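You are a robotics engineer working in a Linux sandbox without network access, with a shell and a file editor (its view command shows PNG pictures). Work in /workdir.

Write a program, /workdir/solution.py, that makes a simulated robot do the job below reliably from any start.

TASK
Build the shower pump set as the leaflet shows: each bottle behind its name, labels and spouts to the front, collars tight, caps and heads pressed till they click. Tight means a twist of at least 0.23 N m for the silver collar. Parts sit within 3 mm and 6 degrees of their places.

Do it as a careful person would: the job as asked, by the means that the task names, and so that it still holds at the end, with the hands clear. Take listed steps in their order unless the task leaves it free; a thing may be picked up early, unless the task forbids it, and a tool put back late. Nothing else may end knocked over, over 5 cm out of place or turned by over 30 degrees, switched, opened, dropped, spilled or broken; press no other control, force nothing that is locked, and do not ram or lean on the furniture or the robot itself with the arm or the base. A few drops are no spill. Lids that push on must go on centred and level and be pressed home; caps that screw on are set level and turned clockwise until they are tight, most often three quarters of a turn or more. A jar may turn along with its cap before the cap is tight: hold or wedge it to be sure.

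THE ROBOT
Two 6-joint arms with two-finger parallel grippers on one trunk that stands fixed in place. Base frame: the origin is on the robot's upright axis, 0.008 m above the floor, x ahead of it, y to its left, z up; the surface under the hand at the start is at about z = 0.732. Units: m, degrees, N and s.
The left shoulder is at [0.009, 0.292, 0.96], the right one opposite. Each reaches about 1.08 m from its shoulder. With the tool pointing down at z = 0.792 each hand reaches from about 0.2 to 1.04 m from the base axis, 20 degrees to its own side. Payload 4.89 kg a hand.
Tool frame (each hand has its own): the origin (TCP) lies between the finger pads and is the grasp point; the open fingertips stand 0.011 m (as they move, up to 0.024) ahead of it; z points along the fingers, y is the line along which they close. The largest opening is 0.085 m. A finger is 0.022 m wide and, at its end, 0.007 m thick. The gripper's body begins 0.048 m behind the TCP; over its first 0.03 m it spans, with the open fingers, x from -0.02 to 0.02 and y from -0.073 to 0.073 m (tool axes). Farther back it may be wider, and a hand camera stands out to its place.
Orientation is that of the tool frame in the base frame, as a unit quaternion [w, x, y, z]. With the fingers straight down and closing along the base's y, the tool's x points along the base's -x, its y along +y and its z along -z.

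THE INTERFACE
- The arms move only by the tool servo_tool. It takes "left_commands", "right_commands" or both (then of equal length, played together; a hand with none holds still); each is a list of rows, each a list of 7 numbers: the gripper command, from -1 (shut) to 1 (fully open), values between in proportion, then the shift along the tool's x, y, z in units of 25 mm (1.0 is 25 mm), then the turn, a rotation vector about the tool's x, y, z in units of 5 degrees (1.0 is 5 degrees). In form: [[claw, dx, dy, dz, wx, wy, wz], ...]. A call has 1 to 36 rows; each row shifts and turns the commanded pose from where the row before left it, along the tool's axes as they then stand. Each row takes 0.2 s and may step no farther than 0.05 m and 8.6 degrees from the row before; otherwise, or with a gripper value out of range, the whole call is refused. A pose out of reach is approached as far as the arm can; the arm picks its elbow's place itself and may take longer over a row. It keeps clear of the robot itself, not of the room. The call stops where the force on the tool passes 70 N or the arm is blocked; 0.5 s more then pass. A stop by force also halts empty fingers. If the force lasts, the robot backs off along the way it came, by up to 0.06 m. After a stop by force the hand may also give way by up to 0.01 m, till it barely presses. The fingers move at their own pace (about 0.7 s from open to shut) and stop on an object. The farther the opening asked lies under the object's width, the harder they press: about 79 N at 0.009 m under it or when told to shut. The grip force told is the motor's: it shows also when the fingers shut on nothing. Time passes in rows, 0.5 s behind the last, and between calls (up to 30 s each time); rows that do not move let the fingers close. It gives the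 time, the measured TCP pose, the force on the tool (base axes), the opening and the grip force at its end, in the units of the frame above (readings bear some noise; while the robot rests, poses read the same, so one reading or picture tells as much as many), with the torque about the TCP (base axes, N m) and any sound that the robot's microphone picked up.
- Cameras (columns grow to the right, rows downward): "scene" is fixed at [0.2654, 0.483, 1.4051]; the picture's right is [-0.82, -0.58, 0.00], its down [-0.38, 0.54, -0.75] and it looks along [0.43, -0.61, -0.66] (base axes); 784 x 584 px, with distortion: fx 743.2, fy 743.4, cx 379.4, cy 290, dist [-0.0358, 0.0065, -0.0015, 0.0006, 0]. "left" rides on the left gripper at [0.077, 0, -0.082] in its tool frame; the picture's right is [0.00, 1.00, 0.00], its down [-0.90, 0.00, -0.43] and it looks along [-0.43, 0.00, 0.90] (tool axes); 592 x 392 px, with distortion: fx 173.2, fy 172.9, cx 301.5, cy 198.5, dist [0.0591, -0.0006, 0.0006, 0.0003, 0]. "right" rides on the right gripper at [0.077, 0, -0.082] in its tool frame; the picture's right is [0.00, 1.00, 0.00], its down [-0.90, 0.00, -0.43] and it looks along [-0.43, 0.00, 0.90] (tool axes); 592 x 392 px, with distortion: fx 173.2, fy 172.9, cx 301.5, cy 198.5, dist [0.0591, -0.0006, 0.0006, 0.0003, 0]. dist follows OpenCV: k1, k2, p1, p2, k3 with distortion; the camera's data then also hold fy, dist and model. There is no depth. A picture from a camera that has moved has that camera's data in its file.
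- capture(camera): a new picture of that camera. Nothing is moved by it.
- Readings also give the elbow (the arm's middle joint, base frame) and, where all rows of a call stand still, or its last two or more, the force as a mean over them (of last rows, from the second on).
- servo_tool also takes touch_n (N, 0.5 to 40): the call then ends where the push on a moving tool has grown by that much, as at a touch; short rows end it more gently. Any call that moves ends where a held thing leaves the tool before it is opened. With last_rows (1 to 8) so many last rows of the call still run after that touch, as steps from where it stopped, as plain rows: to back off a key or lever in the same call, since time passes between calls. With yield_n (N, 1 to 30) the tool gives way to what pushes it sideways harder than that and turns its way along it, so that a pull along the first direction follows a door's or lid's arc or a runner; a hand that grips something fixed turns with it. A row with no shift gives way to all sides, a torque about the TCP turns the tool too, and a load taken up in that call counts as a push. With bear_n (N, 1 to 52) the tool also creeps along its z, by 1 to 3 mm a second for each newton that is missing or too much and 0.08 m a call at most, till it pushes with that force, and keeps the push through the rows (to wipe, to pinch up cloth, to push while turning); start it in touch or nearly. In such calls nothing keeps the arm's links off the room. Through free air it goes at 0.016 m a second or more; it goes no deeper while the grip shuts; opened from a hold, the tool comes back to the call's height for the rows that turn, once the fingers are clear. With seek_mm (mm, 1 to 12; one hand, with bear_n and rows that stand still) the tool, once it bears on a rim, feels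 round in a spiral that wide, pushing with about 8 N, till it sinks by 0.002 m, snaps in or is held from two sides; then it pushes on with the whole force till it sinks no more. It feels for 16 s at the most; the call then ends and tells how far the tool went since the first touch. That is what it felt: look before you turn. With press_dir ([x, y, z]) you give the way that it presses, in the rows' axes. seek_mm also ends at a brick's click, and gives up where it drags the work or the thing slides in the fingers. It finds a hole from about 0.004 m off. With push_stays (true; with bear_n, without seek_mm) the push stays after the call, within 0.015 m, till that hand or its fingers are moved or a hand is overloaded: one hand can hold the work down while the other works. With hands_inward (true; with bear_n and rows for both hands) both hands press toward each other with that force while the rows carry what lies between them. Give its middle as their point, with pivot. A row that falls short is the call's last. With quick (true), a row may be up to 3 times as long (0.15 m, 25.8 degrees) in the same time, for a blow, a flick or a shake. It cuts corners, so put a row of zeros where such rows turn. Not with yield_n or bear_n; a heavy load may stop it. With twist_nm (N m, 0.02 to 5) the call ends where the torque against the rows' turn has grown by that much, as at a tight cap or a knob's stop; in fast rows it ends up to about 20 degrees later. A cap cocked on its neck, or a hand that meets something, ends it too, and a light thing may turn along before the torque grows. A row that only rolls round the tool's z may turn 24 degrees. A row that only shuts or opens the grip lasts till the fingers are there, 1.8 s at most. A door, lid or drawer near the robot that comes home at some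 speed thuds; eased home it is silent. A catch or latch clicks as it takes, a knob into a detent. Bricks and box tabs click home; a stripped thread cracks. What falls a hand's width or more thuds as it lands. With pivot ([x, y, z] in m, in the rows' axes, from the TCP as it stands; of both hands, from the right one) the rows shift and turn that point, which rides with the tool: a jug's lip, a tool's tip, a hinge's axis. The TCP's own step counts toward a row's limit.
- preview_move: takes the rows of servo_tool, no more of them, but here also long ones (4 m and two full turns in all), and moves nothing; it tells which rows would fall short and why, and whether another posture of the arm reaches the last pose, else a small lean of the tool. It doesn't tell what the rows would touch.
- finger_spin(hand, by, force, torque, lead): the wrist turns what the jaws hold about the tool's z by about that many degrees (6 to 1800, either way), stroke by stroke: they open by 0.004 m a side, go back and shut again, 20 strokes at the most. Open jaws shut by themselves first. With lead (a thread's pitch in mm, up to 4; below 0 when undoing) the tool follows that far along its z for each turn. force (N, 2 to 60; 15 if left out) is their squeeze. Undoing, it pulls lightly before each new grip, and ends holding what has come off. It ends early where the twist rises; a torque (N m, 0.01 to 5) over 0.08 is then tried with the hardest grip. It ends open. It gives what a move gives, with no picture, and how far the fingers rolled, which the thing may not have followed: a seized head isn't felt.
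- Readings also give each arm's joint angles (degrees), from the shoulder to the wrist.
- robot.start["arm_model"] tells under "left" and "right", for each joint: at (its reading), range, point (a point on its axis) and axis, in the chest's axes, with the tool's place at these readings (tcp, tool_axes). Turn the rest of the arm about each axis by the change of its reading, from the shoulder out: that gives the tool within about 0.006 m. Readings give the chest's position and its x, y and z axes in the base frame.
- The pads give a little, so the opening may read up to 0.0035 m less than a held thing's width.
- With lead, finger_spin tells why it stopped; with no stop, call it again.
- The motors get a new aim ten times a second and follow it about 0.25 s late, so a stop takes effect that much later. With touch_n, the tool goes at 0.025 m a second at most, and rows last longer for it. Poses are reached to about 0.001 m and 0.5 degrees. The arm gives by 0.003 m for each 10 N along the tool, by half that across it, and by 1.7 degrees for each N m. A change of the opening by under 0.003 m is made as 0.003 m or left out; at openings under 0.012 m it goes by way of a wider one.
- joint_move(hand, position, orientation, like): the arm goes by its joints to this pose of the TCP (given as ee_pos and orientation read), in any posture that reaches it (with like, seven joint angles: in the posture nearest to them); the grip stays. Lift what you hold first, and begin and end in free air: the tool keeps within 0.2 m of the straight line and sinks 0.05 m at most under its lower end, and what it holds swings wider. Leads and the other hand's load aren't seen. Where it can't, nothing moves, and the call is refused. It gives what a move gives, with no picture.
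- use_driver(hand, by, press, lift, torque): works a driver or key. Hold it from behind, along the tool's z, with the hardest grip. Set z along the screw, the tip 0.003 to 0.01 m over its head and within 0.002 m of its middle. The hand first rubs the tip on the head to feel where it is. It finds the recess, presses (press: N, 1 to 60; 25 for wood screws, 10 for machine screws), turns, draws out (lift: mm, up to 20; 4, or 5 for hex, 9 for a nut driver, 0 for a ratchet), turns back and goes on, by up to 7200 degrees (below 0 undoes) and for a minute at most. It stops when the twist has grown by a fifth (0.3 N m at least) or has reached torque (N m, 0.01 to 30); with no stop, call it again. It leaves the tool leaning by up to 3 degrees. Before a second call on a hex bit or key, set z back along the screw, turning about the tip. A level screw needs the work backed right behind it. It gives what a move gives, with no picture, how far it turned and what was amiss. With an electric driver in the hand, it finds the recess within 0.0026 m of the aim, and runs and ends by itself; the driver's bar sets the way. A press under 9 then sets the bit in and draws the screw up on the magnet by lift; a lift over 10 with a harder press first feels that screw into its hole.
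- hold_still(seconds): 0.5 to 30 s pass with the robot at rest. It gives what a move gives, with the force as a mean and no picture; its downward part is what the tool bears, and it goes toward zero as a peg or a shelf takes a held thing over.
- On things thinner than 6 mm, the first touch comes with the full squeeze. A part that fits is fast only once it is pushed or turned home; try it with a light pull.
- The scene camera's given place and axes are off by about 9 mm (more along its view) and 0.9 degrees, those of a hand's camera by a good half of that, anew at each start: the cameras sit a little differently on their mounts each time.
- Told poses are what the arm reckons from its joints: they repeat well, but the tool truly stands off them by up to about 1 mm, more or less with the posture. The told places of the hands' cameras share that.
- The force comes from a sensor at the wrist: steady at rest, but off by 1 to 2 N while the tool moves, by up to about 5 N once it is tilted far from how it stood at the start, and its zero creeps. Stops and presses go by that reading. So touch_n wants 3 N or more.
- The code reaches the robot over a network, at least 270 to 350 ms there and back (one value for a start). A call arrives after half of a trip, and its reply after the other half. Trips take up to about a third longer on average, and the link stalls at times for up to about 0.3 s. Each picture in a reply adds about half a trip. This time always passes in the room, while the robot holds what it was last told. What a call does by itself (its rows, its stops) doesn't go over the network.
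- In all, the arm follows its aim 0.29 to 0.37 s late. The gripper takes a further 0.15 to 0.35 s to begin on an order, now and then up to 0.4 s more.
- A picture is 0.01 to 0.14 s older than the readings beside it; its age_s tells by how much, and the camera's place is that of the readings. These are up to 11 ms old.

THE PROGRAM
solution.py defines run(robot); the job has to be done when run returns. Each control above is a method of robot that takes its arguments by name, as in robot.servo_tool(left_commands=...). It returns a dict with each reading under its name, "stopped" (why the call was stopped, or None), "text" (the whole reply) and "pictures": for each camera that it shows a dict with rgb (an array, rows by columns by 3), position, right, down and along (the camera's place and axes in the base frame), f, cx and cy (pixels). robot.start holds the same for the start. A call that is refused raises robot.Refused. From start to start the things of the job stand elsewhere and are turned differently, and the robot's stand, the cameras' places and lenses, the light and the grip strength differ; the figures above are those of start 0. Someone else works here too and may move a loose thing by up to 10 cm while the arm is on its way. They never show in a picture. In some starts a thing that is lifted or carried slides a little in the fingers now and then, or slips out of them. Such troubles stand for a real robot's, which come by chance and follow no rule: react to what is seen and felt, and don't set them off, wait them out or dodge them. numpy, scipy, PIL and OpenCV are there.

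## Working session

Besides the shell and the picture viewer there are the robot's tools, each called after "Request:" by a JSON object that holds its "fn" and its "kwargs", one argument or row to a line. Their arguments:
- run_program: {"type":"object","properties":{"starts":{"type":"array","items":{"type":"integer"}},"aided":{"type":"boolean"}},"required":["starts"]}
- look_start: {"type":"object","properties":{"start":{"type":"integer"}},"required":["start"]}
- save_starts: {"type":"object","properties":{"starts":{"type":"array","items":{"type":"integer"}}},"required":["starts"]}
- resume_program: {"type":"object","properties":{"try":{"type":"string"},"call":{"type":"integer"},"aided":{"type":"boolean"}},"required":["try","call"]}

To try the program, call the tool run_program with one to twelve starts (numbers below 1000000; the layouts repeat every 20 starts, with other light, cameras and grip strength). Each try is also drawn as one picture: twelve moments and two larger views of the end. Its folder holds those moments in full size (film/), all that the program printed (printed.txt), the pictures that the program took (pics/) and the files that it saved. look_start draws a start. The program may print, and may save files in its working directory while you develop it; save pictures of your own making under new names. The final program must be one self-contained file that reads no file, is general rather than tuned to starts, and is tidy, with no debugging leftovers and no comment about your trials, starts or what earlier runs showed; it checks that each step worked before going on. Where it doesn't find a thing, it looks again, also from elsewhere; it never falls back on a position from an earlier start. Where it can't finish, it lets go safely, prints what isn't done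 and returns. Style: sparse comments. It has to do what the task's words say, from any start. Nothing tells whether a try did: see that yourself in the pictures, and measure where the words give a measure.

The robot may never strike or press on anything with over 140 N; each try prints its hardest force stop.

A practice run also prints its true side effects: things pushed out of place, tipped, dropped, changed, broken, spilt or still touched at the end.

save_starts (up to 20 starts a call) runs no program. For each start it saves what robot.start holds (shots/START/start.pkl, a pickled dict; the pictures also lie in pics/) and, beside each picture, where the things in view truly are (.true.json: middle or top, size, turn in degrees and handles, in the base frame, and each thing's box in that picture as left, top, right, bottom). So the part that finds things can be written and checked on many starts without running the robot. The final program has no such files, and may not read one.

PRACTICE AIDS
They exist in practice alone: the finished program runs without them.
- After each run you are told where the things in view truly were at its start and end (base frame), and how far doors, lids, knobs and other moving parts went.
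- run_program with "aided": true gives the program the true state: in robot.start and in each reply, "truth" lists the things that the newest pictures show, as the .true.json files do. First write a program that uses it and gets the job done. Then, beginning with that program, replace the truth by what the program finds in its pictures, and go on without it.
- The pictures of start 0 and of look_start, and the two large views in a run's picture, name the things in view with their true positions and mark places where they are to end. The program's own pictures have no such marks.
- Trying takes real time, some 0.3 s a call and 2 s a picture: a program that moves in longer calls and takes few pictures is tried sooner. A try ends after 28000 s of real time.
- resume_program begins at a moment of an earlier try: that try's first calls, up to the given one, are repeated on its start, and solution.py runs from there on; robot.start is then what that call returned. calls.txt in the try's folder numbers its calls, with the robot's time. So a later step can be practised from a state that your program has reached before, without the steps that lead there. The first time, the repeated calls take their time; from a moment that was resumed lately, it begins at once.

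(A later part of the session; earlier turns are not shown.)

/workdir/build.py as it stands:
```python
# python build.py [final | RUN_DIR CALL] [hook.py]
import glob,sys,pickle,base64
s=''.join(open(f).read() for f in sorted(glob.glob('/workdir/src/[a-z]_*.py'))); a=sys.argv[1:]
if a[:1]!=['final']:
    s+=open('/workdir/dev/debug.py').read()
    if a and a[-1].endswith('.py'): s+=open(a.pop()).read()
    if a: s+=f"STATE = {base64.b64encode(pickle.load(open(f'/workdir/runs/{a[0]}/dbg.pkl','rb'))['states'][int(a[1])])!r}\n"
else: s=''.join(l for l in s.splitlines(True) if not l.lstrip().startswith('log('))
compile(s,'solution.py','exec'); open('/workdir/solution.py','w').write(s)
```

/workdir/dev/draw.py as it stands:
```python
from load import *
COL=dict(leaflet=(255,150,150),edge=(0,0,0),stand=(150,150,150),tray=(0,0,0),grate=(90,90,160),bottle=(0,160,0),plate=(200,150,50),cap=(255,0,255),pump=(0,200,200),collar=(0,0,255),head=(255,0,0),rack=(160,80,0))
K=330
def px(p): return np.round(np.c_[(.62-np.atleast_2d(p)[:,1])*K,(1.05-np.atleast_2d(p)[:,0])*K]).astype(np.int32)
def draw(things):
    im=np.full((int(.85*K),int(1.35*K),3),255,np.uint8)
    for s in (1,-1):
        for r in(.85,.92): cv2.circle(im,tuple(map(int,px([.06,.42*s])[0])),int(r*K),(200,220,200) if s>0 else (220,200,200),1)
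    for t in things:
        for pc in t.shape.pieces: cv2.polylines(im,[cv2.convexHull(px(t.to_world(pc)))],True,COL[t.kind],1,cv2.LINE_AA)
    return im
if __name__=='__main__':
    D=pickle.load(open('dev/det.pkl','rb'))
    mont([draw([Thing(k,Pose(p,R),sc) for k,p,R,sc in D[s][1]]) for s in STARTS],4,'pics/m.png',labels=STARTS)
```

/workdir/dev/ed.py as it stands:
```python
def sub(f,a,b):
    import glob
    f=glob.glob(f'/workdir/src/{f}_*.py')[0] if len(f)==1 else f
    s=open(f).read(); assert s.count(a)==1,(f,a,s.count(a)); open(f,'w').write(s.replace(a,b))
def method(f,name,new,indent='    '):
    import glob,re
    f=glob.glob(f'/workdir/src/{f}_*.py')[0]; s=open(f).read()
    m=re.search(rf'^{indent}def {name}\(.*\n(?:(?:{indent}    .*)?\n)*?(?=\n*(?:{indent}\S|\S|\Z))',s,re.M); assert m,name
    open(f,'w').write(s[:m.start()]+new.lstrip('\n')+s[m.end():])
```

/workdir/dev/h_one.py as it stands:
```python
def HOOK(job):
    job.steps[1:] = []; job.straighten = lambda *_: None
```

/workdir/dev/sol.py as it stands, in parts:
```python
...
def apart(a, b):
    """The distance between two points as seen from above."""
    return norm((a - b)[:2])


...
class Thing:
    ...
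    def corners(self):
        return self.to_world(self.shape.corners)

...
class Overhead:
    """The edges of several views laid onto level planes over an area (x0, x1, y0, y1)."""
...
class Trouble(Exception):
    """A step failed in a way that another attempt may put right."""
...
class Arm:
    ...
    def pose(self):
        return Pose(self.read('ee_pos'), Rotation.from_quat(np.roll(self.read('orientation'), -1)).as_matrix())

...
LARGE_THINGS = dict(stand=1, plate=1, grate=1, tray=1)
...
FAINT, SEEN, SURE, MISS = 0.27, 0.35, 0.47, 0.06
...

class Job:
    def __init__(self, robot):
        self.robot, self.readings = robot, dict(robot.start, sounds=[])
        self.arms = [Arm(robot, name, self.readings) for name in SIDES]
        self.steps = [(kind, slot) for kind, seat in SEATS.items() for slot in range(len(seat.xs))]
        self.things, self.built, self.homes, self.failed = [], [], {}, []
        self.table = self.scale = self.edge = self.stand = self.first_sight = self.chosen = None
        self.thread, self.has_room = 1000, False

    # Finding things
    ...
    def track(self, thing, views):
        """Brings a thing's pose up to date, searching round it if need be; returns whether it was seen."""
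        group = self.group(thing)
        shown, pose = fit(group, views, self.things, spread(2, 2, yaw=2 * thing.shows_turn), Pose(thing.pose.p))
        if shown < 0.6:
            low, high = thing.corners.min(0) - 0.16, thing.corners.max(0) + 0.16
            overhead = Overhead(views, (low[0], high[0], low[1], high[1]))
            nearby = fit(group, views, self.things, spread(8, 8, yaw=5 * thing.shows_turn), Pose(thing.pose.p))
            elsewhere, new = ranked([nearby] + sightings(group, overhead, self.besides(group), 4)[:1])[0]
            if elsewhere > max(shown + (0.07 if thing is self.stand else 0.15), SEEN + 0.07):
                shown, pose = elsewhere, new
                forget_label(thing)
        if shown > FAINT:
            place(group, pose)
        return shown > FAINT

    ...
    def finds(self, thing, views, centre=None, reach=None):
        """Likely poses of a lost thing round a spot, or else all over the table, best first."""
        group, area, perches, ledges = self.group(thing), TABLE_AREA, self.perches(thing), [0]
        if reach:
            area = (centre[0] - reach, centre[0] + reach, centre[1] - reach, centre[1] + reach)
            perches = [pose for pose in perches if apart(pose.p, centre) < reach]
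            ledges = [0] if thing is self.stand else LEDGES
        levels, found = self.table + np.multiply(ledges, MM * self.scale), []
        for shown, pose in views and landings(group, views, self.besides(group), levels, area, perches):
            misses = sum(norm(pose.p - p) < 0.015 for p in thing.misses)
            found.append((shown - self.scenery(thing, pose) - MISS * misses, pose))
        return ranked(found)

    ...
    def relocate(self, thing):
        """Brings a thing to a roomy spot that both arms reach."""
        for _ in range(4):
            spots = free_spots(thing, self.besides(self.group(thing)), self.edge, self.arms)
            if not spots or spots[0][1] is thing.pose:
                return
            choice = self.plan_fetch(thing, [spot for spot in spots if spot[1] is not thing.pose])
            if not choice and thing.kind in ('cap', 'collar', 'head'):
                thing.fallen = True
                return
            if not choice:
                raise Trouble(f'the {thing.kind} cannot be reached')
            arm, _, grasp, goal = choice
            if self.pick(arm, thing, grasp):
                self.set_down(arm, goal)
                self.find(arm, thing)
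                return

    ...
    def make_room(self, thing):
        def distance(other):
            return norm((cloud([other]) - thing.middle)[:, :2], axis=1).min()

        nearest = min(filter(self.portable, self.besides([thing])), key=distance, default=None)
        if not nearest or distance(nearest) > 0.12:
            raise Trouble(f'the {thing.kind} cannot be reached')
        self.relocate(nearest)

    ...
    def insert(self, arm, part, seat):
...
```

```bash
cd /workdir && sed -n 465,772p src/e_job.py
```

```text
    # Fitting parts

    def seat(self, kind, slot, yaw=0):
        seat = SEATS[kind]
        return Pose(np.array([seat.xs[slot], seat.y, seat.rest]) * MM * self.scale, turn(yaw))

    def sight(self, view, kind, seat):
        """Where a part has to go, going by the stand and by the part that it sits on."""
        place(self.built, level(self.stand.pose, self.table))
        shown, pose = fit(self.built, [view], self.things, spread(2, 2, 1, 0.2, 0.2, 1), self.stand.pose @ seat)
        if shown < FAINT:
            raise Trouble('the stand is not where it was')
        place(self.built, pose)
        goal = pose @ seat
        kinds = dict(pump=['bottle'], collar=['pump'], head=['pump', 'collar']).get(kind, [])
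        below = [part for part in self.built if part.kind in kinds and apart(part.pose.p, goal.p) < 0.01]
        if below:
            support = fit(below, [view], self.things, spread(0.7, 0.7, 0, 0.2, 0.2, 0.3), goal)[1]
            goal.p = support.to_world(support.to_local(goal.p) * UP)
        return goal

    def insert(self, arm, part, seat):
        entry = SEATS[part.kind].entry * MM * self.scale
        for _ in range(3):
            self.travel(arm, self.hover(arm, part, self.stand.pose @ seat, part.pose.inverse() @ arm.pose))
            view = self.find(arm, self.stand)
            grasp = self.held_at(arm, view)
            if apart((self.stand.pose @ seat @ grasp).p, arm.pose.p) < 0.012:
                break
        tool = self.sight(view, part.kind, seat) @ grasp
        ready, touches = entry + 11 * MM, []
        arm.go(tool.raised(max(arm.pose.p[2] - tool.p[2] - 8 * MM, ready)))
        if arm.pose.p[2] > tool.p[2] + ready + 4 * MM and arm.feel(tool.raised(ready), 5 * MM):
            raise Trouble(f'the {part.kind} met something above its seat')
        for attempt, nudge in enumerate(NUDGES):
            slack = dict(head=8 * MM, tray=(1.4 + 0.25 * attempt) * MM).get(part.kind, min(entry / 2, 8 * MM))
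            view = self.look(arm)
            grasp = self.held_at(arm, view)
            goal = self.sight(view, part.kind, seat).shifted(turn(137 * attempt)[0] * nudge * MM)
            tool = goal.raised(self.table + seat.p[2] - goal.p[2]) @ grasp
            if arm.span(arm.pose, Pose([*tool.p[:2], arm.pose.p[2]], tool.R)) > 0.1:
                arm.go(tool.raised(ready))
            arm.align(tool, grasp.inverse().p)
            arm.feel(arm.pose.raised(tool.p[2] - arm.pose.p[2] - 4 * MM))
            if 2 * MM < arm.pose.p[2] - tool.p[2] < entry - 3 * MM:
                arm.feel(arm.pose.raised(tool.p[2] - arm.pose.p[2] - 6 * MM), force=12)
            touches.append(arm.pose.p[2])
            above, sank = touches[-1] - tool.p[2], max(touches) - touches[-1] > 0.8 * entry
            if above < slack or sank and above < 8 * MM:
                # Fingers that slide down a part can't make it click; it is then pressed from above.
                if part.kind not in SNAPS or self.push(arm, part) or arm.pose.p[2] < tool.p[2] - 5 * MM:
                    return
            arm.go(tool.raised(ready))
        raise Trouble(f'the {part.kind} does not go into its seat')

    def tighten(self, arm, collar):
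        """Screws a collar down in strokes, slowly near the end, until the wrist feels the twist."""
        arm.load, turned, sunk, snug, twist = [], 0, 0.0, False, 0.0
        tips = collar.to_world(GRIPS['collar'].z * MM * UP)
        square = upright(tips, tool_yaw(arm.pose)).raised(fingertip(width(collar)))
        if norm((square.p - arm.pose.p) * (1, 1, 0.5)) > 1.5 * MM or arm.pose.tilt < 178:
            arm.grip(gape(collar))
            arm.go(square)
        idle, top = arm.read('ft_torque')[2], arm.pose.p[2]
        arm.grip(width(collar) - 10 * MM)
        while twist < TIGHT_NM and turned < 2200:
            room, before = arm.posture(arm.pose)[2] + 160, arm.pose.p[2]
            if room < 20 - 18 * snug:
                arm.servo([arm.row(-4 * MM * UP)])
                arm.grip(gape(collar) - 3 * MM)
                arm.servo([arm.row((before - top + sunk) * UP)] + [arm.row(degrees=(room - 320) / 16 * UP)] * 16)
                arm.grip(width(collar) - 10 * MM)
                continue
            if snug:
                arm.servo([arm.row(degrees=0.7 * UP)] * 2, bear_n=10)
            else:
                free = self.thread - 150 - turned
                step, span = (10, min(room - 10, free)) if free > 10 else (3, min(room - 10, 108))
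                snug = arm.servo([arm.row(degrees=step * UP)] * int(span / step), bear_n=10, twist_nm=0.2)
            turned += room - 160 - arm.posture(arm.pose)[2] + snug * 20
            sunk += before - arm.pose.p[2]
            twist = arm.read('ft_torque')[2] - idle
            snug = snug or twist > 0.15
        arm.servo([arm.row(-4 * MM * UP)])
        log(f'  TIGHT {twist:.2f} turned {turned:.0f} sunk {sunk*1e3:.1f}')
        tight = twist >= TIGHT_NM and sunk > (SEATS['collar'].rest - SEATS['collar'].home - 3.5) * MM * self.scale
        if not tight:
            undo = -min(turned + 90, 1500)
            self.readings.update(self.robot.finger_spin(hand=arm.name, by=undo, force=40, lead=-3, torque=1))
        arm.grip(gape(collar) - 3 * MM)
        self.withdraw(arm)
        if not tight:
            raise Trouble('the collar did not screw down')
        self.thread = turned

    @property
    def clicked(self):
        return 'snap' in str(self.readings['sounds'])

    def push(self, arm, part):
        """Bears down ever harder until the part clicks or the hand has gone too far; returns whether it clicked."""
        seat, down = SEATS[part.kind], -UP @ arm.pose.R
        idle, top, force = arm.read('contact_force')[2], arm.pose.p[2], 0
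        for _ in range(10):
            sunk = (top - arm.pose.p[2]) / MM
            on_rim = part.kind == 'head' and arm.load and force > 17 and sunk < 1
            if self.clicked or on_rim or force > 56 or sunk > seat.rest - seat.home + 4:
                break
            arm.servo([arm.row(down * GIVE * min(59 - force, 14) / 3)] * 3)
            force = arm.read('contact_force')[2] - idle
        arm.servo([arm.row(-down * GIVE * force / 2)] * 2)
        log(f'  PUSH {part.kind} {force:.0f} {self.clicked}')
        return self.clicked

    def press(self, arm, part):
        top = [*part.pose.p[:2], part.corners[:, 2].max() + fingertip(0)]
        options = [(5 * (other is not arm) + abs(yaw) / 90, (other, upright(top, tool_yaw(arm.pose) + yaw)))
                   for other in self.arms for yaw in (0, 90, -90)]
        arm, tool = cheapest(options, lambda option: option[0].strain(option[1], 0.03)) or options[0][1]
        arm.grip(0)
        self.travel(arm, tool.raised(HEADWAY))
        arm.align(tool, fingertip(0) * UP)
        arm.feel(arm.pose.raised(tool.p[2] - arm.pose.p[2] - 8 * MM))
        self.push(arm, part)
        arm.go(arm.pose.raised(0.03))
        if not self.clicked:
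            raise Trouble(f'the {part.kind} did not click')
        return arm

    def inspect(self, arm, part, seat):
        """Checks that a part sits in its seat; returns how far it is turned there."""
        view, swivels = self.look(arm), part.kind == 'head'
        goal, slack = self.sight(view, part.kind, seat), spread(1.5, 1.5, 0.5, 0.3, 0.3, 2 * part.shows_turn)
        guesses = [level(part.pose, goal.p[2])] + [goal @ Pose(R=turn(yaw)) for yaw in range(-40, 41, 4)] * swivels
        twins = [Thing(part.kind, guess, self.scale) for guess in guesses]
        shown, part.pose = ranked(fit([twin], [view], self.besides([part]), slack) for twin in twins)[0]
        off = goal.inverse() @ part.pose
        astray = norm(off.p) > dict(tray=2, head=6).get(part.kind, 3) * MM
        gone, askew = shown < SEEN - 0.12, part.shows_turn and not swivels and abs(off.yaw) > ASKEW + 1
        if (gone or astray or askew) and not self.clicked:
            part.lost = gone or swivels
            raise Trouble(f'the {part.kind} does not sit right')
        part.pose = goal @ (Pose(R=turn(off.yaw)) if part.kind in SNAPS else level(off, 0))
        return off.yaw

    def straighten(self, head):
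        """Turns a head that has clicked until its spout points to the front."""
        goal = Pose(head.pose.p, self.stand.pose.R)
        if abs(wrap(head.pose.yaw - goal.yaw)) < ASKEW:
            return
        choice = self.plan([head], lambda *_: [(0, goal)])
        if choice and self.pick(*choice[:3]):
            arm, tool = choice[0], Pose(head.pose.p, goal.R) @ head.pose.inverse() @ choice[0].pose
            try:
                arm.servo(arm.rows(arm.leg(arm.pose, tool, 0.2)), twist_nm=0.3)
            finally:
                self.release(arm)
            if abs(self.inspect(arm, head, self.stand.pose.inverse() @ goal)) < ASKEW:
                return
        raise Trouble('a spout does not point to the front')

    def read_label(self, bottle):
        """The turn that brings the label to the front; sides not yet seen are looked at while it may be on them."""
        for yaw in QUARTERS:
            if not bottle.patches[yaw] and not bottle.patches[label_turn(bottle)]:
                self.look_round(bottle.to_world(-0.14 * Y @ turn(yaw)), 0.2)
        return label_turn(bottle)

    def parts_for(self, kind, slot):
        if kind != 'bottle':
            return [part for part in self.loose(kind) if self.on_stand(part, part.pose)] or self.loose(kind)
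        bottles = [thing for thing in self.things if thing.kind == kind]
        bottles.sort(key=lambda bottle: -warmth(bottle.colour))
        names = [self.stand.patches[name] for name in range(3)]
        ranks = [np.median(name) for name in names] if all(names) else [1, 0, -1]
        return [bottles[sum(other > ranks[slot] for other in ranks)]]

    def prepare(self, kind, slot):
        """Moves and rights things until an arm can bring a part to this seat; returns that plan."""
        if self.portable(self.stand) and (kind == 'bottle' and not self.has_room or propped(self.stand, self.table)):
            self.relocate(self.stand)
            self.has_room = True
        for attempt in range(6):
            parts = self.parts_for(kind, slot)
            ready = [part for part in parts if not part.fallen] or parts * (kind == 'pump')
            yaws = [self.read_label(ready[0])] if ready and kind == 'bottle' else SEATS[kind].yaws
            seats = [(0, self.stand.pose @ self.seat(kind, slot, yaw)) for yaw in yaws]
            choice = ready and self.plan(ready, lambda part, grasp: seats if suits_fitting(part, grasp) else ())
            if choice:
                return choice
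            movable = list(filter(self.portable, (self.stand, parts[0])))
            if parts[0].fallen:
                self.right(parts[0], seats)
            elif movable:
                self.relocate(movable[attempt % len(movable)])
        raise Trouble(f'no arm can bring the {kind} to its place')

    def fasten(self, arm, part, seat, home):
        if part.kind != 'collar' or norm((part.pose.p - self.stand.pose.to_world(seat.p)) * (1, 1, 0.5)) > 4 * MM:
            self.insert(arm, part, seat)
        if part.kind == 'collar':
            self.tighten(arm, part)
            part.pose = self.sight(self.look(arm), part.kind, home)
            return
        self.release(arm)
        part.fallen = False
        self.inspect(arm, part, home if self.clicked else seat)
        if part.kind == 'bottle' and self.read_label(part) != round(seat.yaw) % 360:
            raise Trouble('the label is not at the front')
        if part.kind in SNAPS and not self.clicked:
            self.inspect(self.press(arm, part), part, home)

    def install(self, kind, slot):
        arm, part, grasp, goal = self.prepare(kind, slot)
        seat = self.stand.pose.inverse() @ goal
        home = seat.raised((SEATS[kind].home - SEATS[kind].rest) * MM * self.scale)
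        if not self.pick(arm, part, grasp):
            raise Mishap(f'the {kind} has moved')
        self.readings['sounds'].clear()
        try:
            self.fasten(arm, part, seat, home)
        except Trouble:
            if kind not in SNAPS or not self.clicked:
                raise
            # What has clicked is fast, and lifting it for another attempt would lift the stand.
            arm = min(self.arms, key=lambda arm: norm(arm.pose.p - part.pose.p))
            arm.load, part.lost, part.fallen, part.pose = [part], False, False, self.stand.pose @ home
            with contextlib.suppress(Trouble):
                self.release(arm)
                self.inspect(arm, part, home)
        self.built.append(part)

    def put_back(self, arm):
        """Sets what the hand holds where it came from, or on a free spot if that has failed before."""
        for thing in arm.load[:1]:
            goal = self.homes.pop(thing, None) if self.portable(thing) else self.homes.get(thing)
            if not goal:
                effort, grasp = self.efforts([thing]), thing.pose.inverse() @ arm.pose
                spots = free_spots(thing, self.besides(arm.load), self.edge, self.arms)
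                if thing.fallen:
                    spots = [(cost, thing.resting(spot.p, thing.pose.R, self.table)) for cost, spot in spots]
                goal = cheapest(spots, lambda spot: effort(arm, thing, grasp, spot))
            if not goal:
                raise Trouble(f'there is no place for the {thing.kind}')
            self.set_down(arm, goal)

    def let_go(self, arm):
        if arm.load:
            arm.feel(arm.pose.raised(self.table - arm.pose.p[2]))
            self.release(arm)

    def take_stock(self):
        """Parts that were thrown out of the stand as it fell have to be found and fitted anew."""
        views = self.look_round(self.stand.middle, 0.18)
        for part in self.built[::-1]:
            if part.kind not in ('tray', 'grate') or fit([part], views, self.things, spread(0.7, 0.7, 0.3))[0] >= SURE:
                break
            part.lost = True
            self.built.remove(part)
            self.steps.insert(0, (part.kind, 0))

    def recover(self):
        """Empties the hands and finds what is lost."""
        for arm in self.arms:
            self.put_back(arm)
        if self.built and self.stand.lost:
            self.locate(self.stand)
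            self.take_stock()
        for thing in [thing for thing in self.things if thing.lost]:
            self.locate(thing)

    def persist(self, action):
        """Puts things in order and tries again until the action works or the same trouble has come too often."""
        troubles, self.failed = [], []
        while True:
            try:
                self.recover()
                return action(len(troubles))
            except (Trouble, self.robot.Refused) as trouble:
                troubles.append(str(trouble))
                by_chance = isinstance(trouble, Mishap)
                if troubles.count(str(trouble)) == (20 if by_chance else 4):
                    raise
                if self.chosen and not by_chance:
                    self.failed.append(self.chosen)
                print(f'Trying again: {trouble}.')

    def work(self):
        if not self.built:
            self.persist(lambda attempt: self.survey(0.03 * (attempt % 4)))
        while self.steps:
            self.persist(lambda _: self.install(*self.steps[0]))
            self.steps.pop(0)
        for head in self.built[-3:]:
            self.persist(lambda _: self.straighten(head))


def run(robot):
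    job = Job(robot)
    try:
        job.work()
    except Exception as trouble:
        print(f'Stopped: {trouble}.')
    if job.steps:
        print('Not fitted:', ', '.join(f'{kind} {slot + 1}' for kind, slot in job.steps))
    for step, arm in itertools.product((job.put_back, job.let_go, job.park), job.arms):
        with contextlib.suppress(Trouble, robot.Refused):
            step(arm)
```

```bash
cd /workdir && cat > /tmp/ed1.py <<'EOF'
import sys; sys.path.insert(0,'dev')
from ed import *
sub('e',"""            low, high = thing.corners.min(0) - 0.16, thing.corners.max(0) + 0.16
""","""            margin = 0.16 if thing.kind in LARGE_THINGS or shown < FAINT else 0.02
            low, high = thing.corners.min(0) - margin, thing.corners.max(0) + margin
""")
sub('e',"""            if not choice:
                raise Trouble(f'the {thing.kind} cannot be reached')
""","""            if not choice:
                thing.lost = True
                raise Trouble(f'the {thing.kind} cannot be reached')
""")
sub('e',"""        if not nearest or distance(nearest) > 0.12:
            raise""","""        if not nearest or distance(nearest) > 0.12:
            thing.lost = True
            raise""")
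sub('e',"""                self.relocate(movable[attempt % len(movable)])
        raise""","""                self.relocate(movable[attempt % len(movable)])
        parts[0].lost = True
        raise""")
EOF
python /tmp/ed1.py && grep -n "class Overhead" -A62 src/b_vision.py && grep -n "^def sightings" -A16 src/b_vision.py
```

```text
224:class Overhead:
225-    """The edges of several views laid onto level planes over an area (x0, x1, y0, y1)."""
226-    STEP = 2 * MM
227-
228-    def __init__(self, views, area):
229-        self.views, self.origin, self.levels = views, np.array(area[::2]), {}
230-        self.size = [fft.next_fast_len(int(np.ptp(span) / self.STEP)) for span in (area[:2], area[2:])]
231-        self.xy = self.origin + np.dstack(np.indices(self.size)) * self.STEP
232-
233-    def pictures(self, z):
234-        coarse = cv2.resize(np.dstack([self.xy, np.full(self.size, z)]), [n // 3 for n in self.size[::-1]])
235-        for view in self.views:
236-            sight = view.camera.p - coarse
237-            detail = sight[..., 2] ** 2 / norm(sight, axis=2) ** 4
238-            maps = cv2.resize(np.dstack([view.project(coarse), detail]).astype(np.float32), self.size[::-1])
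239-            pixels, detail = maps[..., :2], maps[..., 2]
240-            yield sample(view.rgb, pixels).astype(np.float32), sample(view.open_area, pixels) * detail
241-
242-    def edges(self, z):
243-        """Edge strength, with twice the edge normal's angle as its phase."""
244-        total, weights = 0, 0.3
245-        for flat, weight in self.pictures(z):
246-            gx, gy = (cv2.Sobel(flat, -1, dy, 1 - dy, scale=1 / 8) for dy in (0, 1))
247-            edge = ((gx + 1j * gy) ** 2).sum(2)
248-            total, weights = total + weight * edge / (abs(edge) + 60), weights + weight
249-        return total / weights
250-
251-    def spectrum(self, z):
252-        key = round(z / (2 * MM))
253-        if key not in self.levels:
254-            self.levels[key] = fft.fft2(ndimage.gaussian_filter(self.edges(key * 2 * MM), 0.7))
255-        return self.levels[key]
256-
257-    def search(self, thing, count):
258-        """The best places and turns for a thing that keeps its height and its lean."""
259-        points, steps = thing.edges(thing.pose.p + 100 * UP)
260-        flat = (points[:, :2] - thing.pose.p[:2]) @ [1, 1j] / self.STEP
261-        along = steps[:, :2] @ [1, 1j]
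262-        share = abs(along) / abs(along).sum()
263-        level = np.round((points[:, 2].max() - points[:, 2]) / (8 * MM))
264-        groups = [level == k for k in set(level) if share[level == k].sum() > 0.12]
265-        period = SYMMETRY[thing.kind] if thing.pose.tilt % 180 < 1 else 360
266-        best, best_yaw = np.full(self.size, -1.0), np.zeros(self.size)
267-        for yaw in np.arange(0, period + 0.1, min(120 / abs(flat).max(), 8)):
268-            spin, total = np.exp(1j * np.radians(yaw)), 0
269-            for group in groups:
270-                template, spots = np.zeros(self.size, np.complex64), np.round(flat[group] * spin)
271-                np.add.at(template, (spots.real.astype(int), spots.imag.astype(int)),
272-                          -share[group] * np.exp(2j * np.angle(along[group] * spin)))
273-                total = total + self.spectrum(points[group, 2].mean()) * fft.fft2(template).conj()
274-            score = fft.ifft2(total).real
275-            best_yaw[score > best] = yaw
276-            best = np.maximum(best, score)
277-        peaks = best == ndimage.maximum_filter(best, 9)
278-        return [(score, Pose([*xy, thing.pose.p[2]], turn(yaw) @ thing.pose.R)) for score, xy, yaw in
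279-                ranked(zip(best[peaks], self.xy[peaks], best_yaw[peaks]))[:count]]
280-
281-
282-def sightings(group, overhead, others, count, possible=lambda thing: True):
283-    """Likely poses of a group that keeps its height and lean, best first, each with its clarity."""
284-    group, found = [copy.copy(thing) for thing in group], []
285-    top = [thing for thing in group if thing is group[0] or SYMMETRY[thing.kind] == 180][-1]
286-    offsets = [Pose(R=turn(yaw)) @ top.pose.inverse() @ group[0].pose for yaw in ([0] if top is group[0] else [0, 180])]
282:def sightings(group, overhead, others, count, possible=lambda thing: True):
283-    """Likely poses of a group that keeps its height and lean, best first, each with its clarity."""
284-    group, found = [copy.copy(thing) for thing in group], []
285-    top = [thing for thing in group if thing is group[0] or SYMMETRY[thing.kind] == 180][-1]
286-    offsets = [Pose(R=turn(yaw)) @ top.pose.inverse() @ group[0].pose for yaw in ([0] if top is group[0] else [0, 180])]
287-    for (score, pose), offset in itertools.product(overhead.search(top, 400), offsets):
288-        place(group, pose @ offset)
289-        if len(found) < count * len(offsets) and possible(group[0]) and not any(map(group[0].overlaps, others)):
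290-            shown, pose = fit(group, overhead.views, others, spread(2, 2, yaw=3), Pose(pose.p))
291-            found.append((shown + score, shown, pose))
292-    return [entry[1:] for entry in ranked(found)]
293-
294-
295-def unexplained(view, things, covers):
296-    """A copy of a view in which the edges of these things are blocked."""
297-    view, area = copy.copy(view), view.open_area.copy()
298-    for thing in things:
```

```bash
cd /workdir && cat dev/debug.py; ls runs | tail -15; cat /tmp/dry_after.txt | tail -20
```

```text
# ---- practice harness ----
import pickle, sys, time, base64, traceback
LOG = open('log.txt', 'w'); FITS = []; VIEWS = []; STATES = {}; TRUTH = {}; EXTRA = []; STATE = None; HOOK = None
def log(*a): print(*a, file=LOG, flush=True)
def mm(v): return ' '.join(f'{x*1e3:.1f}' for x in v)
def snap(t): return (t.kind, t.pose.p.copy(), t.pose.R.copy(), t.scale)
SERVO = "servo"
class Done(BaseException): pass
class Spy:
    def __init__(s, r): s.r, s.start, s.Refused, s.n = r, r.start, r.Refused, 0
    def capture(s, **k):
        s.n += 1; r = s.r.capture(**k); TRUTH[s.n] = r.get('truth'); return r
    def __getattr__(s, name):
        def call(**k):
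            r = getattr(s.r, name)(**k); s.n += 1
            h = 'left' if 'left_commands' in k else 'right'; q = r[h + '_orientation']; rows = k.get(h + '_commands', [[0]])
            R = Rotation.from_quat(np.roll(q, -1)).as_matrix()
            log(f"   #{s.n} t{r['t']:.0f} {h[0]} {next(n for k in (2, 3, 4) if (n := sys._getframe(k).f_code.co_name) != SERVO)} n{len(rows)} g{(rows[-1][0]+1)*42.5:.0f}", *[f'{a}={b}' for a, b in k.items() if 'comm' not in a], '->', mm(r[h + '_ee_pos']),
                f'y{wrap(tool_yaw(Pose(R=R))):.1f}', 'F', *r[h + '_contact_force'], 'T', r[h + '_ft_torque'][2], f"gap {r[h+'_finger_gap']*1e3:.1f}/{r[h+'_finger_force']:.0f}", (r['stopped'] or '')[:70], r.get('heard') or '')
            if 'out of reach' in r['text']: log('TEXT', r['text'][:600].replace('\n', ' '))
            return r
        return call
_look = Arm.look
def look(s):
    v = _look(s); v.n = s.robot.n
    VIEWS.append(dict(n=v.n, hand=s.name, tool=(v.tool.p, v.tool.R), gap=float(v.gap), told=(v.told.p, v.told.R), focal=v.focal, centre=v.centre, dist=v.dist, mount=s.mount, png=cv2.imencode('.png', v.rgb)[1]))
    return v
Arm.look = look
_fit = fit
def fit(group, views, others, slack, frame=None):
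    shown, pose = _fit(group, views, others, slack, frame); who = sys._getframe(1).f_code.co_name
    if 0 < len(views) < 3:
        FITS.append(dict(who=who, n=[v.n for v in views], group=[snap(t) for t in group], others=[snap(t) for t in others if t not in group], slack=slack, frame=frame and (frame.p, frame.R), shown=shown, pose=(pose.p, pose.R)))
        f = frame or group[0].pose; ch = pose @ group[0].pose.inverse(); T = turn(tool_yaw(views[-1].tool))
        if who != 'sightings' or shown > .3: log(f'  fit{len(FITS)-1} @{views[-1].n} {who} {group[0].kind} {shown:.2f} d', mm((ch.to_world(f.p) - f.p) @ T), 'r', mm(Rotation.from_matrix(ch.R).as_rotvec(degrees=True) @ T / 1e3))
    return shown, pose
def traced(name):
    f = getattr(Job, name)
    def g(s, *a):
        if name == 'install':
            STATES[s.robot.n] = pickle.dumps(dict(things=[snap(t) + (dict(t.patches, colour=t.colour),) for t in s.things], built=[s.things.index(t) for t in s.built], steps=s.steps, thread=s.thread, table=s.table, scale=s.scale, edge=(s.edge.p, s.edge.R),
                homes={s.things.index(t): (p.p, p.R) for t, p in s.homes.items()}, mounts=[m.mount for m in s.arms], opening=[m.opening for m in s.arms]))
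        log(('\n== ' if name == 'install' else ' ') + name, f'@{s.robot.n}', *[x.name if isinstance(x, Arm) else f'{x.kind} {mm(x.pose.p)} y{x.pose.yaw:.0f} t{x.pose.tilt:.0f}' if isinstance(x, Thing) else f'[{mm(x.p)} y{x.yaw:.0f} t{x.tilt:.0f}]' if isinstance(x, Pose) else x for x in a if not isinstance(x, (View, list))])
        try: r = f(s, *a)
        except Trouble as e:
            if name in ('install', 'survey'): log('TROUBLE', a, e); print(f'@{s.robot.n}', a, end=' ')
            raise
        if name == 'inspect':
            o = (s.stand.pose @ a[2]).inverse() @ a[1].pose; log('  OFF', a[1].kind, mm(a[2].R @ o.p), f'{o.yaw:.1f}')
        if name == 'survey': log(f'table {s.table:.4f} scale {s.scale:.3f}', *[f'\n  {t.kind} {mm(t.pose.p)} {t.pose.yaw:.0f}' for t in s.things])
        return r
    setattr(Job, name, g)
for _n in 'survey install pick insert release tighten press inspect relocate set_down right locate review straighten read_label'.split():
    if hasattr(Job, _n): traced(_n)
_init = Job.__init__
def init(s, robot):
    _init(s, robot)
    if STATE:
        d = pickle.loads(base64.b64decode(STATE))
        for k, p, R, c, col in d['things']: s.things.append(Thing(k, Pose(p, R), c)); s.things[-1].colour = col.pop('colour'); s.things[-1].patches.update(col)
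        s.first_sight = [], []; s.has_room = d['steps'][0] not in (('tray', 0), ('grate', 0), ('bottle', 0)); s.thread = d.get('thread', 1000)
        for t in s.things: t.fallen = t.pose.tilt > 60
        s.built = [s.things[i] for i in d['built']]; s.stand = s.built[0]; s.steps, s.table, s.scale, s.edge = d['steps'], d['table'], d['scale'], Pose(*d['edge'])
        s.homes = {s.things[i]: Pose(*p) for i, p in d['homes'].items()}
        for a, m, o in zip(s.arms, d['mounts'], d['opening']): a.mount[:] = m; a.opening = o
    if HOOK: HOOK(s)
Job.__init__ = init
_work = Job.work
def work(s):
    try: _work(s)
    except Trouble: raise
    except Exception: log(traceback.format_exc()); print('CRASH'); raise
Job.work = work
_run = run
def run(robot):
    t0 = time.process_time()
    try: _run(Spy(robot))
    except Done: pass
    except Exception: log(traceback.format_exc()); raise
    finally:
        pickle.dump(dict(fits=FITS, views=VIEWS, states=STATES, truth=TRUTH, extra=EXTRA), open('dbg.pkl', 'wb')); log(f'cpu {time.process_time()-t0:.0f}')
041_start157
041_start158
041_start159
042_start160
042_start161
042_start162
042_start163
042_start164
042_start165
042_start166
042_start167
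042_start168
042_start169
042_start170
042_start171
20 traL graL staL botL botL botL plaL capL capR pumR pumR pumR colL colL colL heaR heaR heaR | sim 758s calls 258 cpu 22
23 traL graL staL botL botL botL plaL capR capL pumR10 pumR20 pumR20 colL colL colL heaL heaL heaL | sim 922s calls 282 cpu 24
33 traR graR staL10 botL20 botL botL plaL capL capR pumR10 pumR10 pumR10 colL colL colL heaR heaR heaR | sim 784s calls 265 cpu 20
34 traR10 graR10 staR10 botL botL botL20 plaL capR capL pumR pumR pumR colL colL colL heaR heaR heaR | sim 931s calls 282 cpu 27
```

```bash
cd /workdir && cat > /tmp/ed2.py <<'EOF'
import sys; sys.path.insert(0,'dev')
from ed import *
sub('e',"""            low, high = thing.corners.min(0) - margin, thing.corners.max(0) + margin
            overhead = Overhead(views, (low[0], high[0], low[1], high[1]))
""","""            overhead = Overhead(views, area_round(thing.middle, np.ptp(thing.corners, axis=0)[:2].max() / 2 + margin))
""")
sub('e',"""            area = (centre[0] - reach, centre[0] + reach, centre[1] - reach, centre[1] + reach)
            perches = [pose for pose in perches if apart(pose.p, centre) < reach]
""","""            area, perches = area_round(centre, reach), [pose for pose in perches if apart(pose.p, centre) < reach]
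""")
sub('e',"""class Job:
""","""def area_round(centre, reach):
    return centre[0] - reach, centre[0] + reach, centre[1] - reach, centre[1] + reach


class Job:
""")
EOF
python /tmp/ed2.py && awk 'length>120' src/*.py | grep -v "log(" ; python build.py && OMP_NUM_THREADS=1 python dev/dry.py 20 23 33 34; grep -n "^== install" runs/042_start161/log.txt | awk '{print $3,$4,$5}' | tr '\n' ';'; echo; grep -n "^== install" runs/042_start160/log.txt | awk '{print $3,$4,$5}' | tr '\n' ';'; echo;  grep -n "^== install" runs/042_start168/log.txt | awk '{print $3,$4,$5}' | tr '\n' ';'; cat dev/h_small.py
```

```text
20 traL graL staL botL botL botL plaL capL capR pumR pumR pumR colL colL colL heaR heaR heaR | sim 758s calls 258 cpu 17
23 traL graL staL botL botL botL plaL capR capL pumR10 pumR20 pumR20 colL colL colL heaL heaL heaL | sim 922s calls 282 cpu 19
33 traR graR staL10 botL20 botL botL plaL capL capR pumR10 pumR10 pumR10 colL colL colL heaR heaR heaR | sim 784s calls 265 cpu 17
34 traR10 graR10 staR10 botL botL botL20 plaL capR capL pumR pumR pumR colL colL colL heaR heaR heaR | sim 931s calls 282 cpu 20
@18 tray 0;@38 grate 0;@55 bottle 0;@87 bottle 1;@109 bottle 2;@127 plate 0;@144 cap 0;@167 cap 1;@188 pump 0;@206 pump 1;@225 pump 1;@243 pump 2;@309 collar 0;@352 collar 1;@377 collar 1;@412 collar 2;@454 head 0;@474 head 1;@495 head 2;@515 head 2;@522 head 2;@522 head 2;@522 head 2;
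@18 tray 0;@38 grate 0;@55 bottle 0;@85 bottle 1;@103 bottle 2;@118 plate 0;@140 plate 0;@158 cap 0;@185 cap 0;@189 cap 0;@191 cap 0;@193 cap 0;@195 cap 0;@197 cap 0;@213 cap 0;@235 cap 1;@255 pump 0;@273 pump 1;@291 pump 2;@310 pump 2;@330 collar 0;@376 collar 1;@422 collar 2;@468 head 0;@490 head 1;@510 head 2;
@18 tray 0;@39 tray 0;@59 grate 0;@79 grate 0;@152 bottle 0;@178 bottle 0;@206 bottle 0;@256 bottle 1;@272 bottle 2;@301 plate 0;@321 plate 0;FIRSTS=(0,); CHANCE=dict(stand=.1,tray=.2,grate=.2,bottle=.08,plate=.2,cap=.3,pump=.3,collar=.3,head=.45); SPAN=(5,36); DROPS=[]
def HOOK(s):
    global JOB, RNG, FIRST
    JOB=s; RNG=np.random.default_rng(int(abs(sum(s.readings['left_ee_pos'])+sum(s.readings['right_ee_pos']))*1e5)+int(np.asarray(s.robot.start['pictures']['scene']['rgb']).sum() if s.robot.start.get('pictures',{}).get('scene') else 0)); FIRST=RNG.choice(FIRSTS); log('FIRST',FIRST)
_servo=Arm.servo
def servo(a,rows,**lim):
    if not a.load: a.left=None
    elif getattr(a,'left',None) is None: a.left=int(RNG.integers(*(SPAN if a.load[0].kind!='stand' else (4,16)))) if RNG.random()<CHANCE.get(a.load[0].kind,0) and DROPS.count(a.load[0].kind)<1 and 17-len(JOB.steps)>=FIRST else 10**6
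    if a.load and sys._getframe(1).f_code.co_name in ('travel','go','feel'):
        if a.left<len(rows):
            DROPS.append(a.load[0].kind); k=a.left; keep=a.opening; a.opening=width(a.load[0])+.005; g=a.row()[0]; t=a.load[0]
            try: _servo(a,rows[:k]+[[g]+r[1:] for r in rows[k:k+3]],**lim)
            finally: log('DROP',t.kind,mm(t.pose.p),'rel',mm(JOB.stand.to_local(t.pose.p)))
            t.lost,a.load=True,[]
            raise Mishap('the part slipped out')
        a.left-=len(rows)
    return _servo(a,rows,**lim)
Arm.servo=servo
```

```bash
cd /workdir && python build.py 042_start161 515
```

```text
(no output)
```

Request:
{"fn": "resume_program", "kwargs": {
  "try": "042_start161",
  "call": 515
}}

```text
start 161: the program ran to its end; ended at 1574 s after 70 calls; force stops 0; side effects: none; picture: runs/043_start161/film.png
truly, at the start (base frame, m): pump stand middle [0.817, -0.067, 0.812], turned -76.0 degrees; black drip tray middle [0.649, 0.008, 0.754], turned 92.0 degrees; drip grate middle [0.645, -0.263, 0.757], turned -95.0 degrees; shampoo refill bottle middle [0.795, 0.324, 0.806], turned -120.0 degrees; white pump middle [0.912, -0.281, 0.834], turned -84.0 degrees; conditioner refill bottle middle [0.831, 0.137, 0.806], turned -77.0 degrees; white pump middle [0.917, -0.325, 0.834], turned -84.0 degrees; body wash refill bottle middle [0.832, 0.246, 0.806], turned -71.0 degrees; white pump middle [0.922, -0.369, 0.834], turned -84.0 degrees; bamboo top plate middle [0.92, 0.164, 0.75], turned 95.0 degrees; silver collar middle [0.753, 0.116, 0.753], turned -82.0 degrees; black pump head middle [0.82, -0.241, 0.755], turned -84.0 degrees; silver collar middle [0.667, 0.162, 0.753], turned -83.0 degrees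; black pump head middle [0.726, -0.283, 0.755], turned -70.0 degrees; silver collar middle [0.621, 0.231, 0.753], turned 19.0 degrees; black pump head middle [0.767, -0.356, 0.755], turned -100.0 degrees
truly, at the end (base frame, m): pump stand middle [0.635, -0.054, 0.812], turned -76.0 degrees; black drip tray middle [0.6, -0.062, 0.767], turned 104.0 degrees; drip grate middle [0.601, -0.063, 0.775], turned -76.0 degrees; shampoo refill bottle middle [0.654, 0.014, 0.82], turned -76.0 degrees; white pump middle [0.683, -0.106, 0.846], turned 117.0 degrees; conditioner refill bottle middle [0.668, -0.047, 0.82], turned -75.0 degrees; white pump middle [0.653, 0.013, 0.846], turned -93.0 degrees; body wash refill bottle middle [0.682, -0.106, 0.82], turned -78.0 degrees; white pump middle [0.667, -0.047, 0.846], turned -79.0 degrees; bamboo top plate middle [0.668, -0.046, 0.862], turned -76.0 degrees; silver collar middle [0.654, 0.014, 0.879], turned -121.0 degrees; black pump head middle [0.666, -0.11, 0.919], turned -76.0 degrees; silver collar middle [0.668, -0.047, 0.88], turned 123.0 degrees; black pump head middle [0.637, 0.009, 0.919], turned -76.0 degrees; silver collar middle [0.682, -0.106, 0.879], turned -172.0 degrees; black pump head middle [0.65, -0.051, 0.919], turned -76.0 degrees
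@10 ('head', 2) Trying again: the part slipped out.
```

```bash
cd /workdir && python build.py 042_start160 185 dev/h_one.py
```

```text
(no output)
```

Request:
{"fn": "resume_program", "kwargs": {
  "try": "042_start160",
  "call": 185
}}

```text
start 160: the program ran to its end; ended at 541 s after 21 calls; force stops 0; side effects: none; picture: runs/044_start160/film.png
truly, at the start (base frame, m): pump stand middle [0.683, -0.176, 0.8], turned -97.0 degrees; black drip tray middle [0.54, -0.152, 0.74], turned -97.0 degrees; drip grate middle [0.442, -0.187, 0.744], turned 110.0 degrees; shampoo refill bottle middle [0.758, 0.195, 0.795], turned -87.0 degrees; white pump middle [0.736, -0.392, 0.823], turned -115.0 degrees; conditioner refill bottle middle [0.761, -0.009, 0.795], turned -94.0 degrees; white pump middle [0.717, -0.434, 0.823], turned -115.0 degrees; body wash refill bottle middle [0.76, 0.1, 0.795], turned -128.0 degrees; white pump middle [0.698, -0.475, 0.823], turned -115.0 degrees; bamboo top plate middle [0.516, 0.093, 0.737], turned 120.0 degrees; silver collar middle [0.696, 0.015, 0.74], turned -84.0 degrees; black pump head middle [0.567, -0.339, 0.742], turned -56.0 degrees; silver collar middle [0.644, 0.051, 0.74], turned -96.0 degrees; black pump head middle [0.543, -0.393, 0.742], turned -89.0 degrees; silver collar middle [0.672, 0.119, 0.74], turned 11.0 degrees; black pump head middle [0.582, -0.473, 0.742], turned -129.0 degrees
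truly, at the end (base frame, m): pump stand middle [0.44, -0.175, 0.8], turned -96.0 degrees; black drip tray middle [0.404, -0.171, 0.755], turned -96.0 degrees; drip grate middle [0.404, -0.17, 0.762], turned -96.0 degrees; shampoo refill bottle middle [0.481, -0.116, 0.809], turned -97.0 degrees; white pump middle [0.736, -0.392, 0.823], turned -115.0 degrees; conditioner refill bottle middle [0.474, -0.179, 0.809], turned -96.0 degrees; white pump middle [0.717, -0.434, 0.823], turned -115.0 degrees; body wash refill bottle middle [0.467, -0.241, 0.809], turned -97.0 degrees; white pump middle [0.698, -0.475, 0.823], turned -115.0 degrees; bamboo top plate middle [0.474, -0.178, 0.852], turned -96.0 degrees; silver collar middle [0.696, 0.015, 0.74], turned -84.0 degrees; black pump head middle [0.567, -0.339, 0.742], turned -56.0 degrees; silver collar middle [0.644, 0.051, 0.74], turned -96.0 degrees; black pump head middle [0.543, -0.393, 0.742], turned -89.0 degrees; silver collar middle [0.672, 0.119, 0.74], turned 11.0 degrees; black pump head middle [0.582, -0.473, 0.742], turned -129.0 degrees
```

```bash
cd /workdir && python build.py 042_start168 321 dev/h_one.py
```

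```text
(no output)
```

Request:
{"fn": "resume_program", "kwargs": {
  "try": "042_start168",
  "call": 321
}}

```text
start 168: the program ran to its end; ended at 1258 s after 111 calls; force stops 0; side effects: none; picture: runs/045_start168/film.png
truly, at the start (base frame, m): pump stand middle [0.74, -0.079, 0.795], turned -97.0 degrees; black drip tray middle [0.55, -0.096, 0.739], turned 18.0 degrees; drip grate middle [0.42, -0.229, 0.742], turned 2.0 degrees; shampoo refill bottle middle [0.799, 0.263, 0.79], turned -80.0 degrees; white pump middle [0.747, -0.274, 0.817], turned -96.0 degrees; conditioner refill bottle middle [0.747, 0.084, 0.79], turned -6.0 degrees; white pump middle [0.742, -0.317, 0.817], turned -96.0 degrees; body wash refill bottle middle [0.83, 0.186, 0.79], turned 166.0 degrees; white pump middle [0.738, -0.36, 0.817], turned -96.0 degrees; bamboo top plate middle [0.604, 0.149, 0.735], turned -102.0 degrees; silver collar middle [0.681, 0.089, 0.738], turned -84.0 degrees; black pump head middle [0.573, -0.195, 0.74], turned -124.0 degrees; silver collar middle [0.769, 0.186, 0.738], turned -27.0 degrees; black pump head middle [0.65, -0.245, 0.74], turned -57.0 degrees; silver collar middle [0.694, 0.218, 0.738], turned 57.0 degrees; black pump head middle [0.63, -0.378, 0.74], turned -176.0 degrees
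truly, at the end (base frame, m): pump stand middle [0.501, -0.129, 0.795], turned -97.0 degrees; black drip tray middle [0.466, -0.127, 0.754], turned -97.0 degrees; drip grate middle [0.466, -0.126, 0.762], turned 82.0 degrees; shampoo refill bottle middle [0.541, -0.074, 0.803], turned -97.0 degrees; white pump middle [0.747, -0.274, 0.817], turned -96.0 degrees; conditioner refill bottle middle [0.533, -0.133, 0.803], turned -98.0 degrees; white pump middle [0.742, -0.317, 0.817], turned -96.0 degrees; body wash refill bottle middle [0.526, -0.192, 0.803], turned -97.0 degrees; white pump middle [0.738, -0.36, 0.817], turned -96.0 degrees; bamboo top plate middle [0.533, -0.133, 0.845], turned -97.0 degrees; silver collar middle [0.681, 0.089, 0.738], turned -84.0 degrees; black pump head middle [0.519, -0.349, 0.74], turned -51.0 degrees; silver collar middle [0.769, 0.186, 0.738], turned -27.0 degrees; black pump head middle [0.65, -0.245, 0.74], turned -57.0 degrees; silver collar middle [0.694, 0.218, 0.738], turned 57.0 degrees; black pump head middle [0.63, -0.378, 0.74], turned -176.0 degrees
@74 ('plate', 0) Trying again: the plate does not go into its seat.
```

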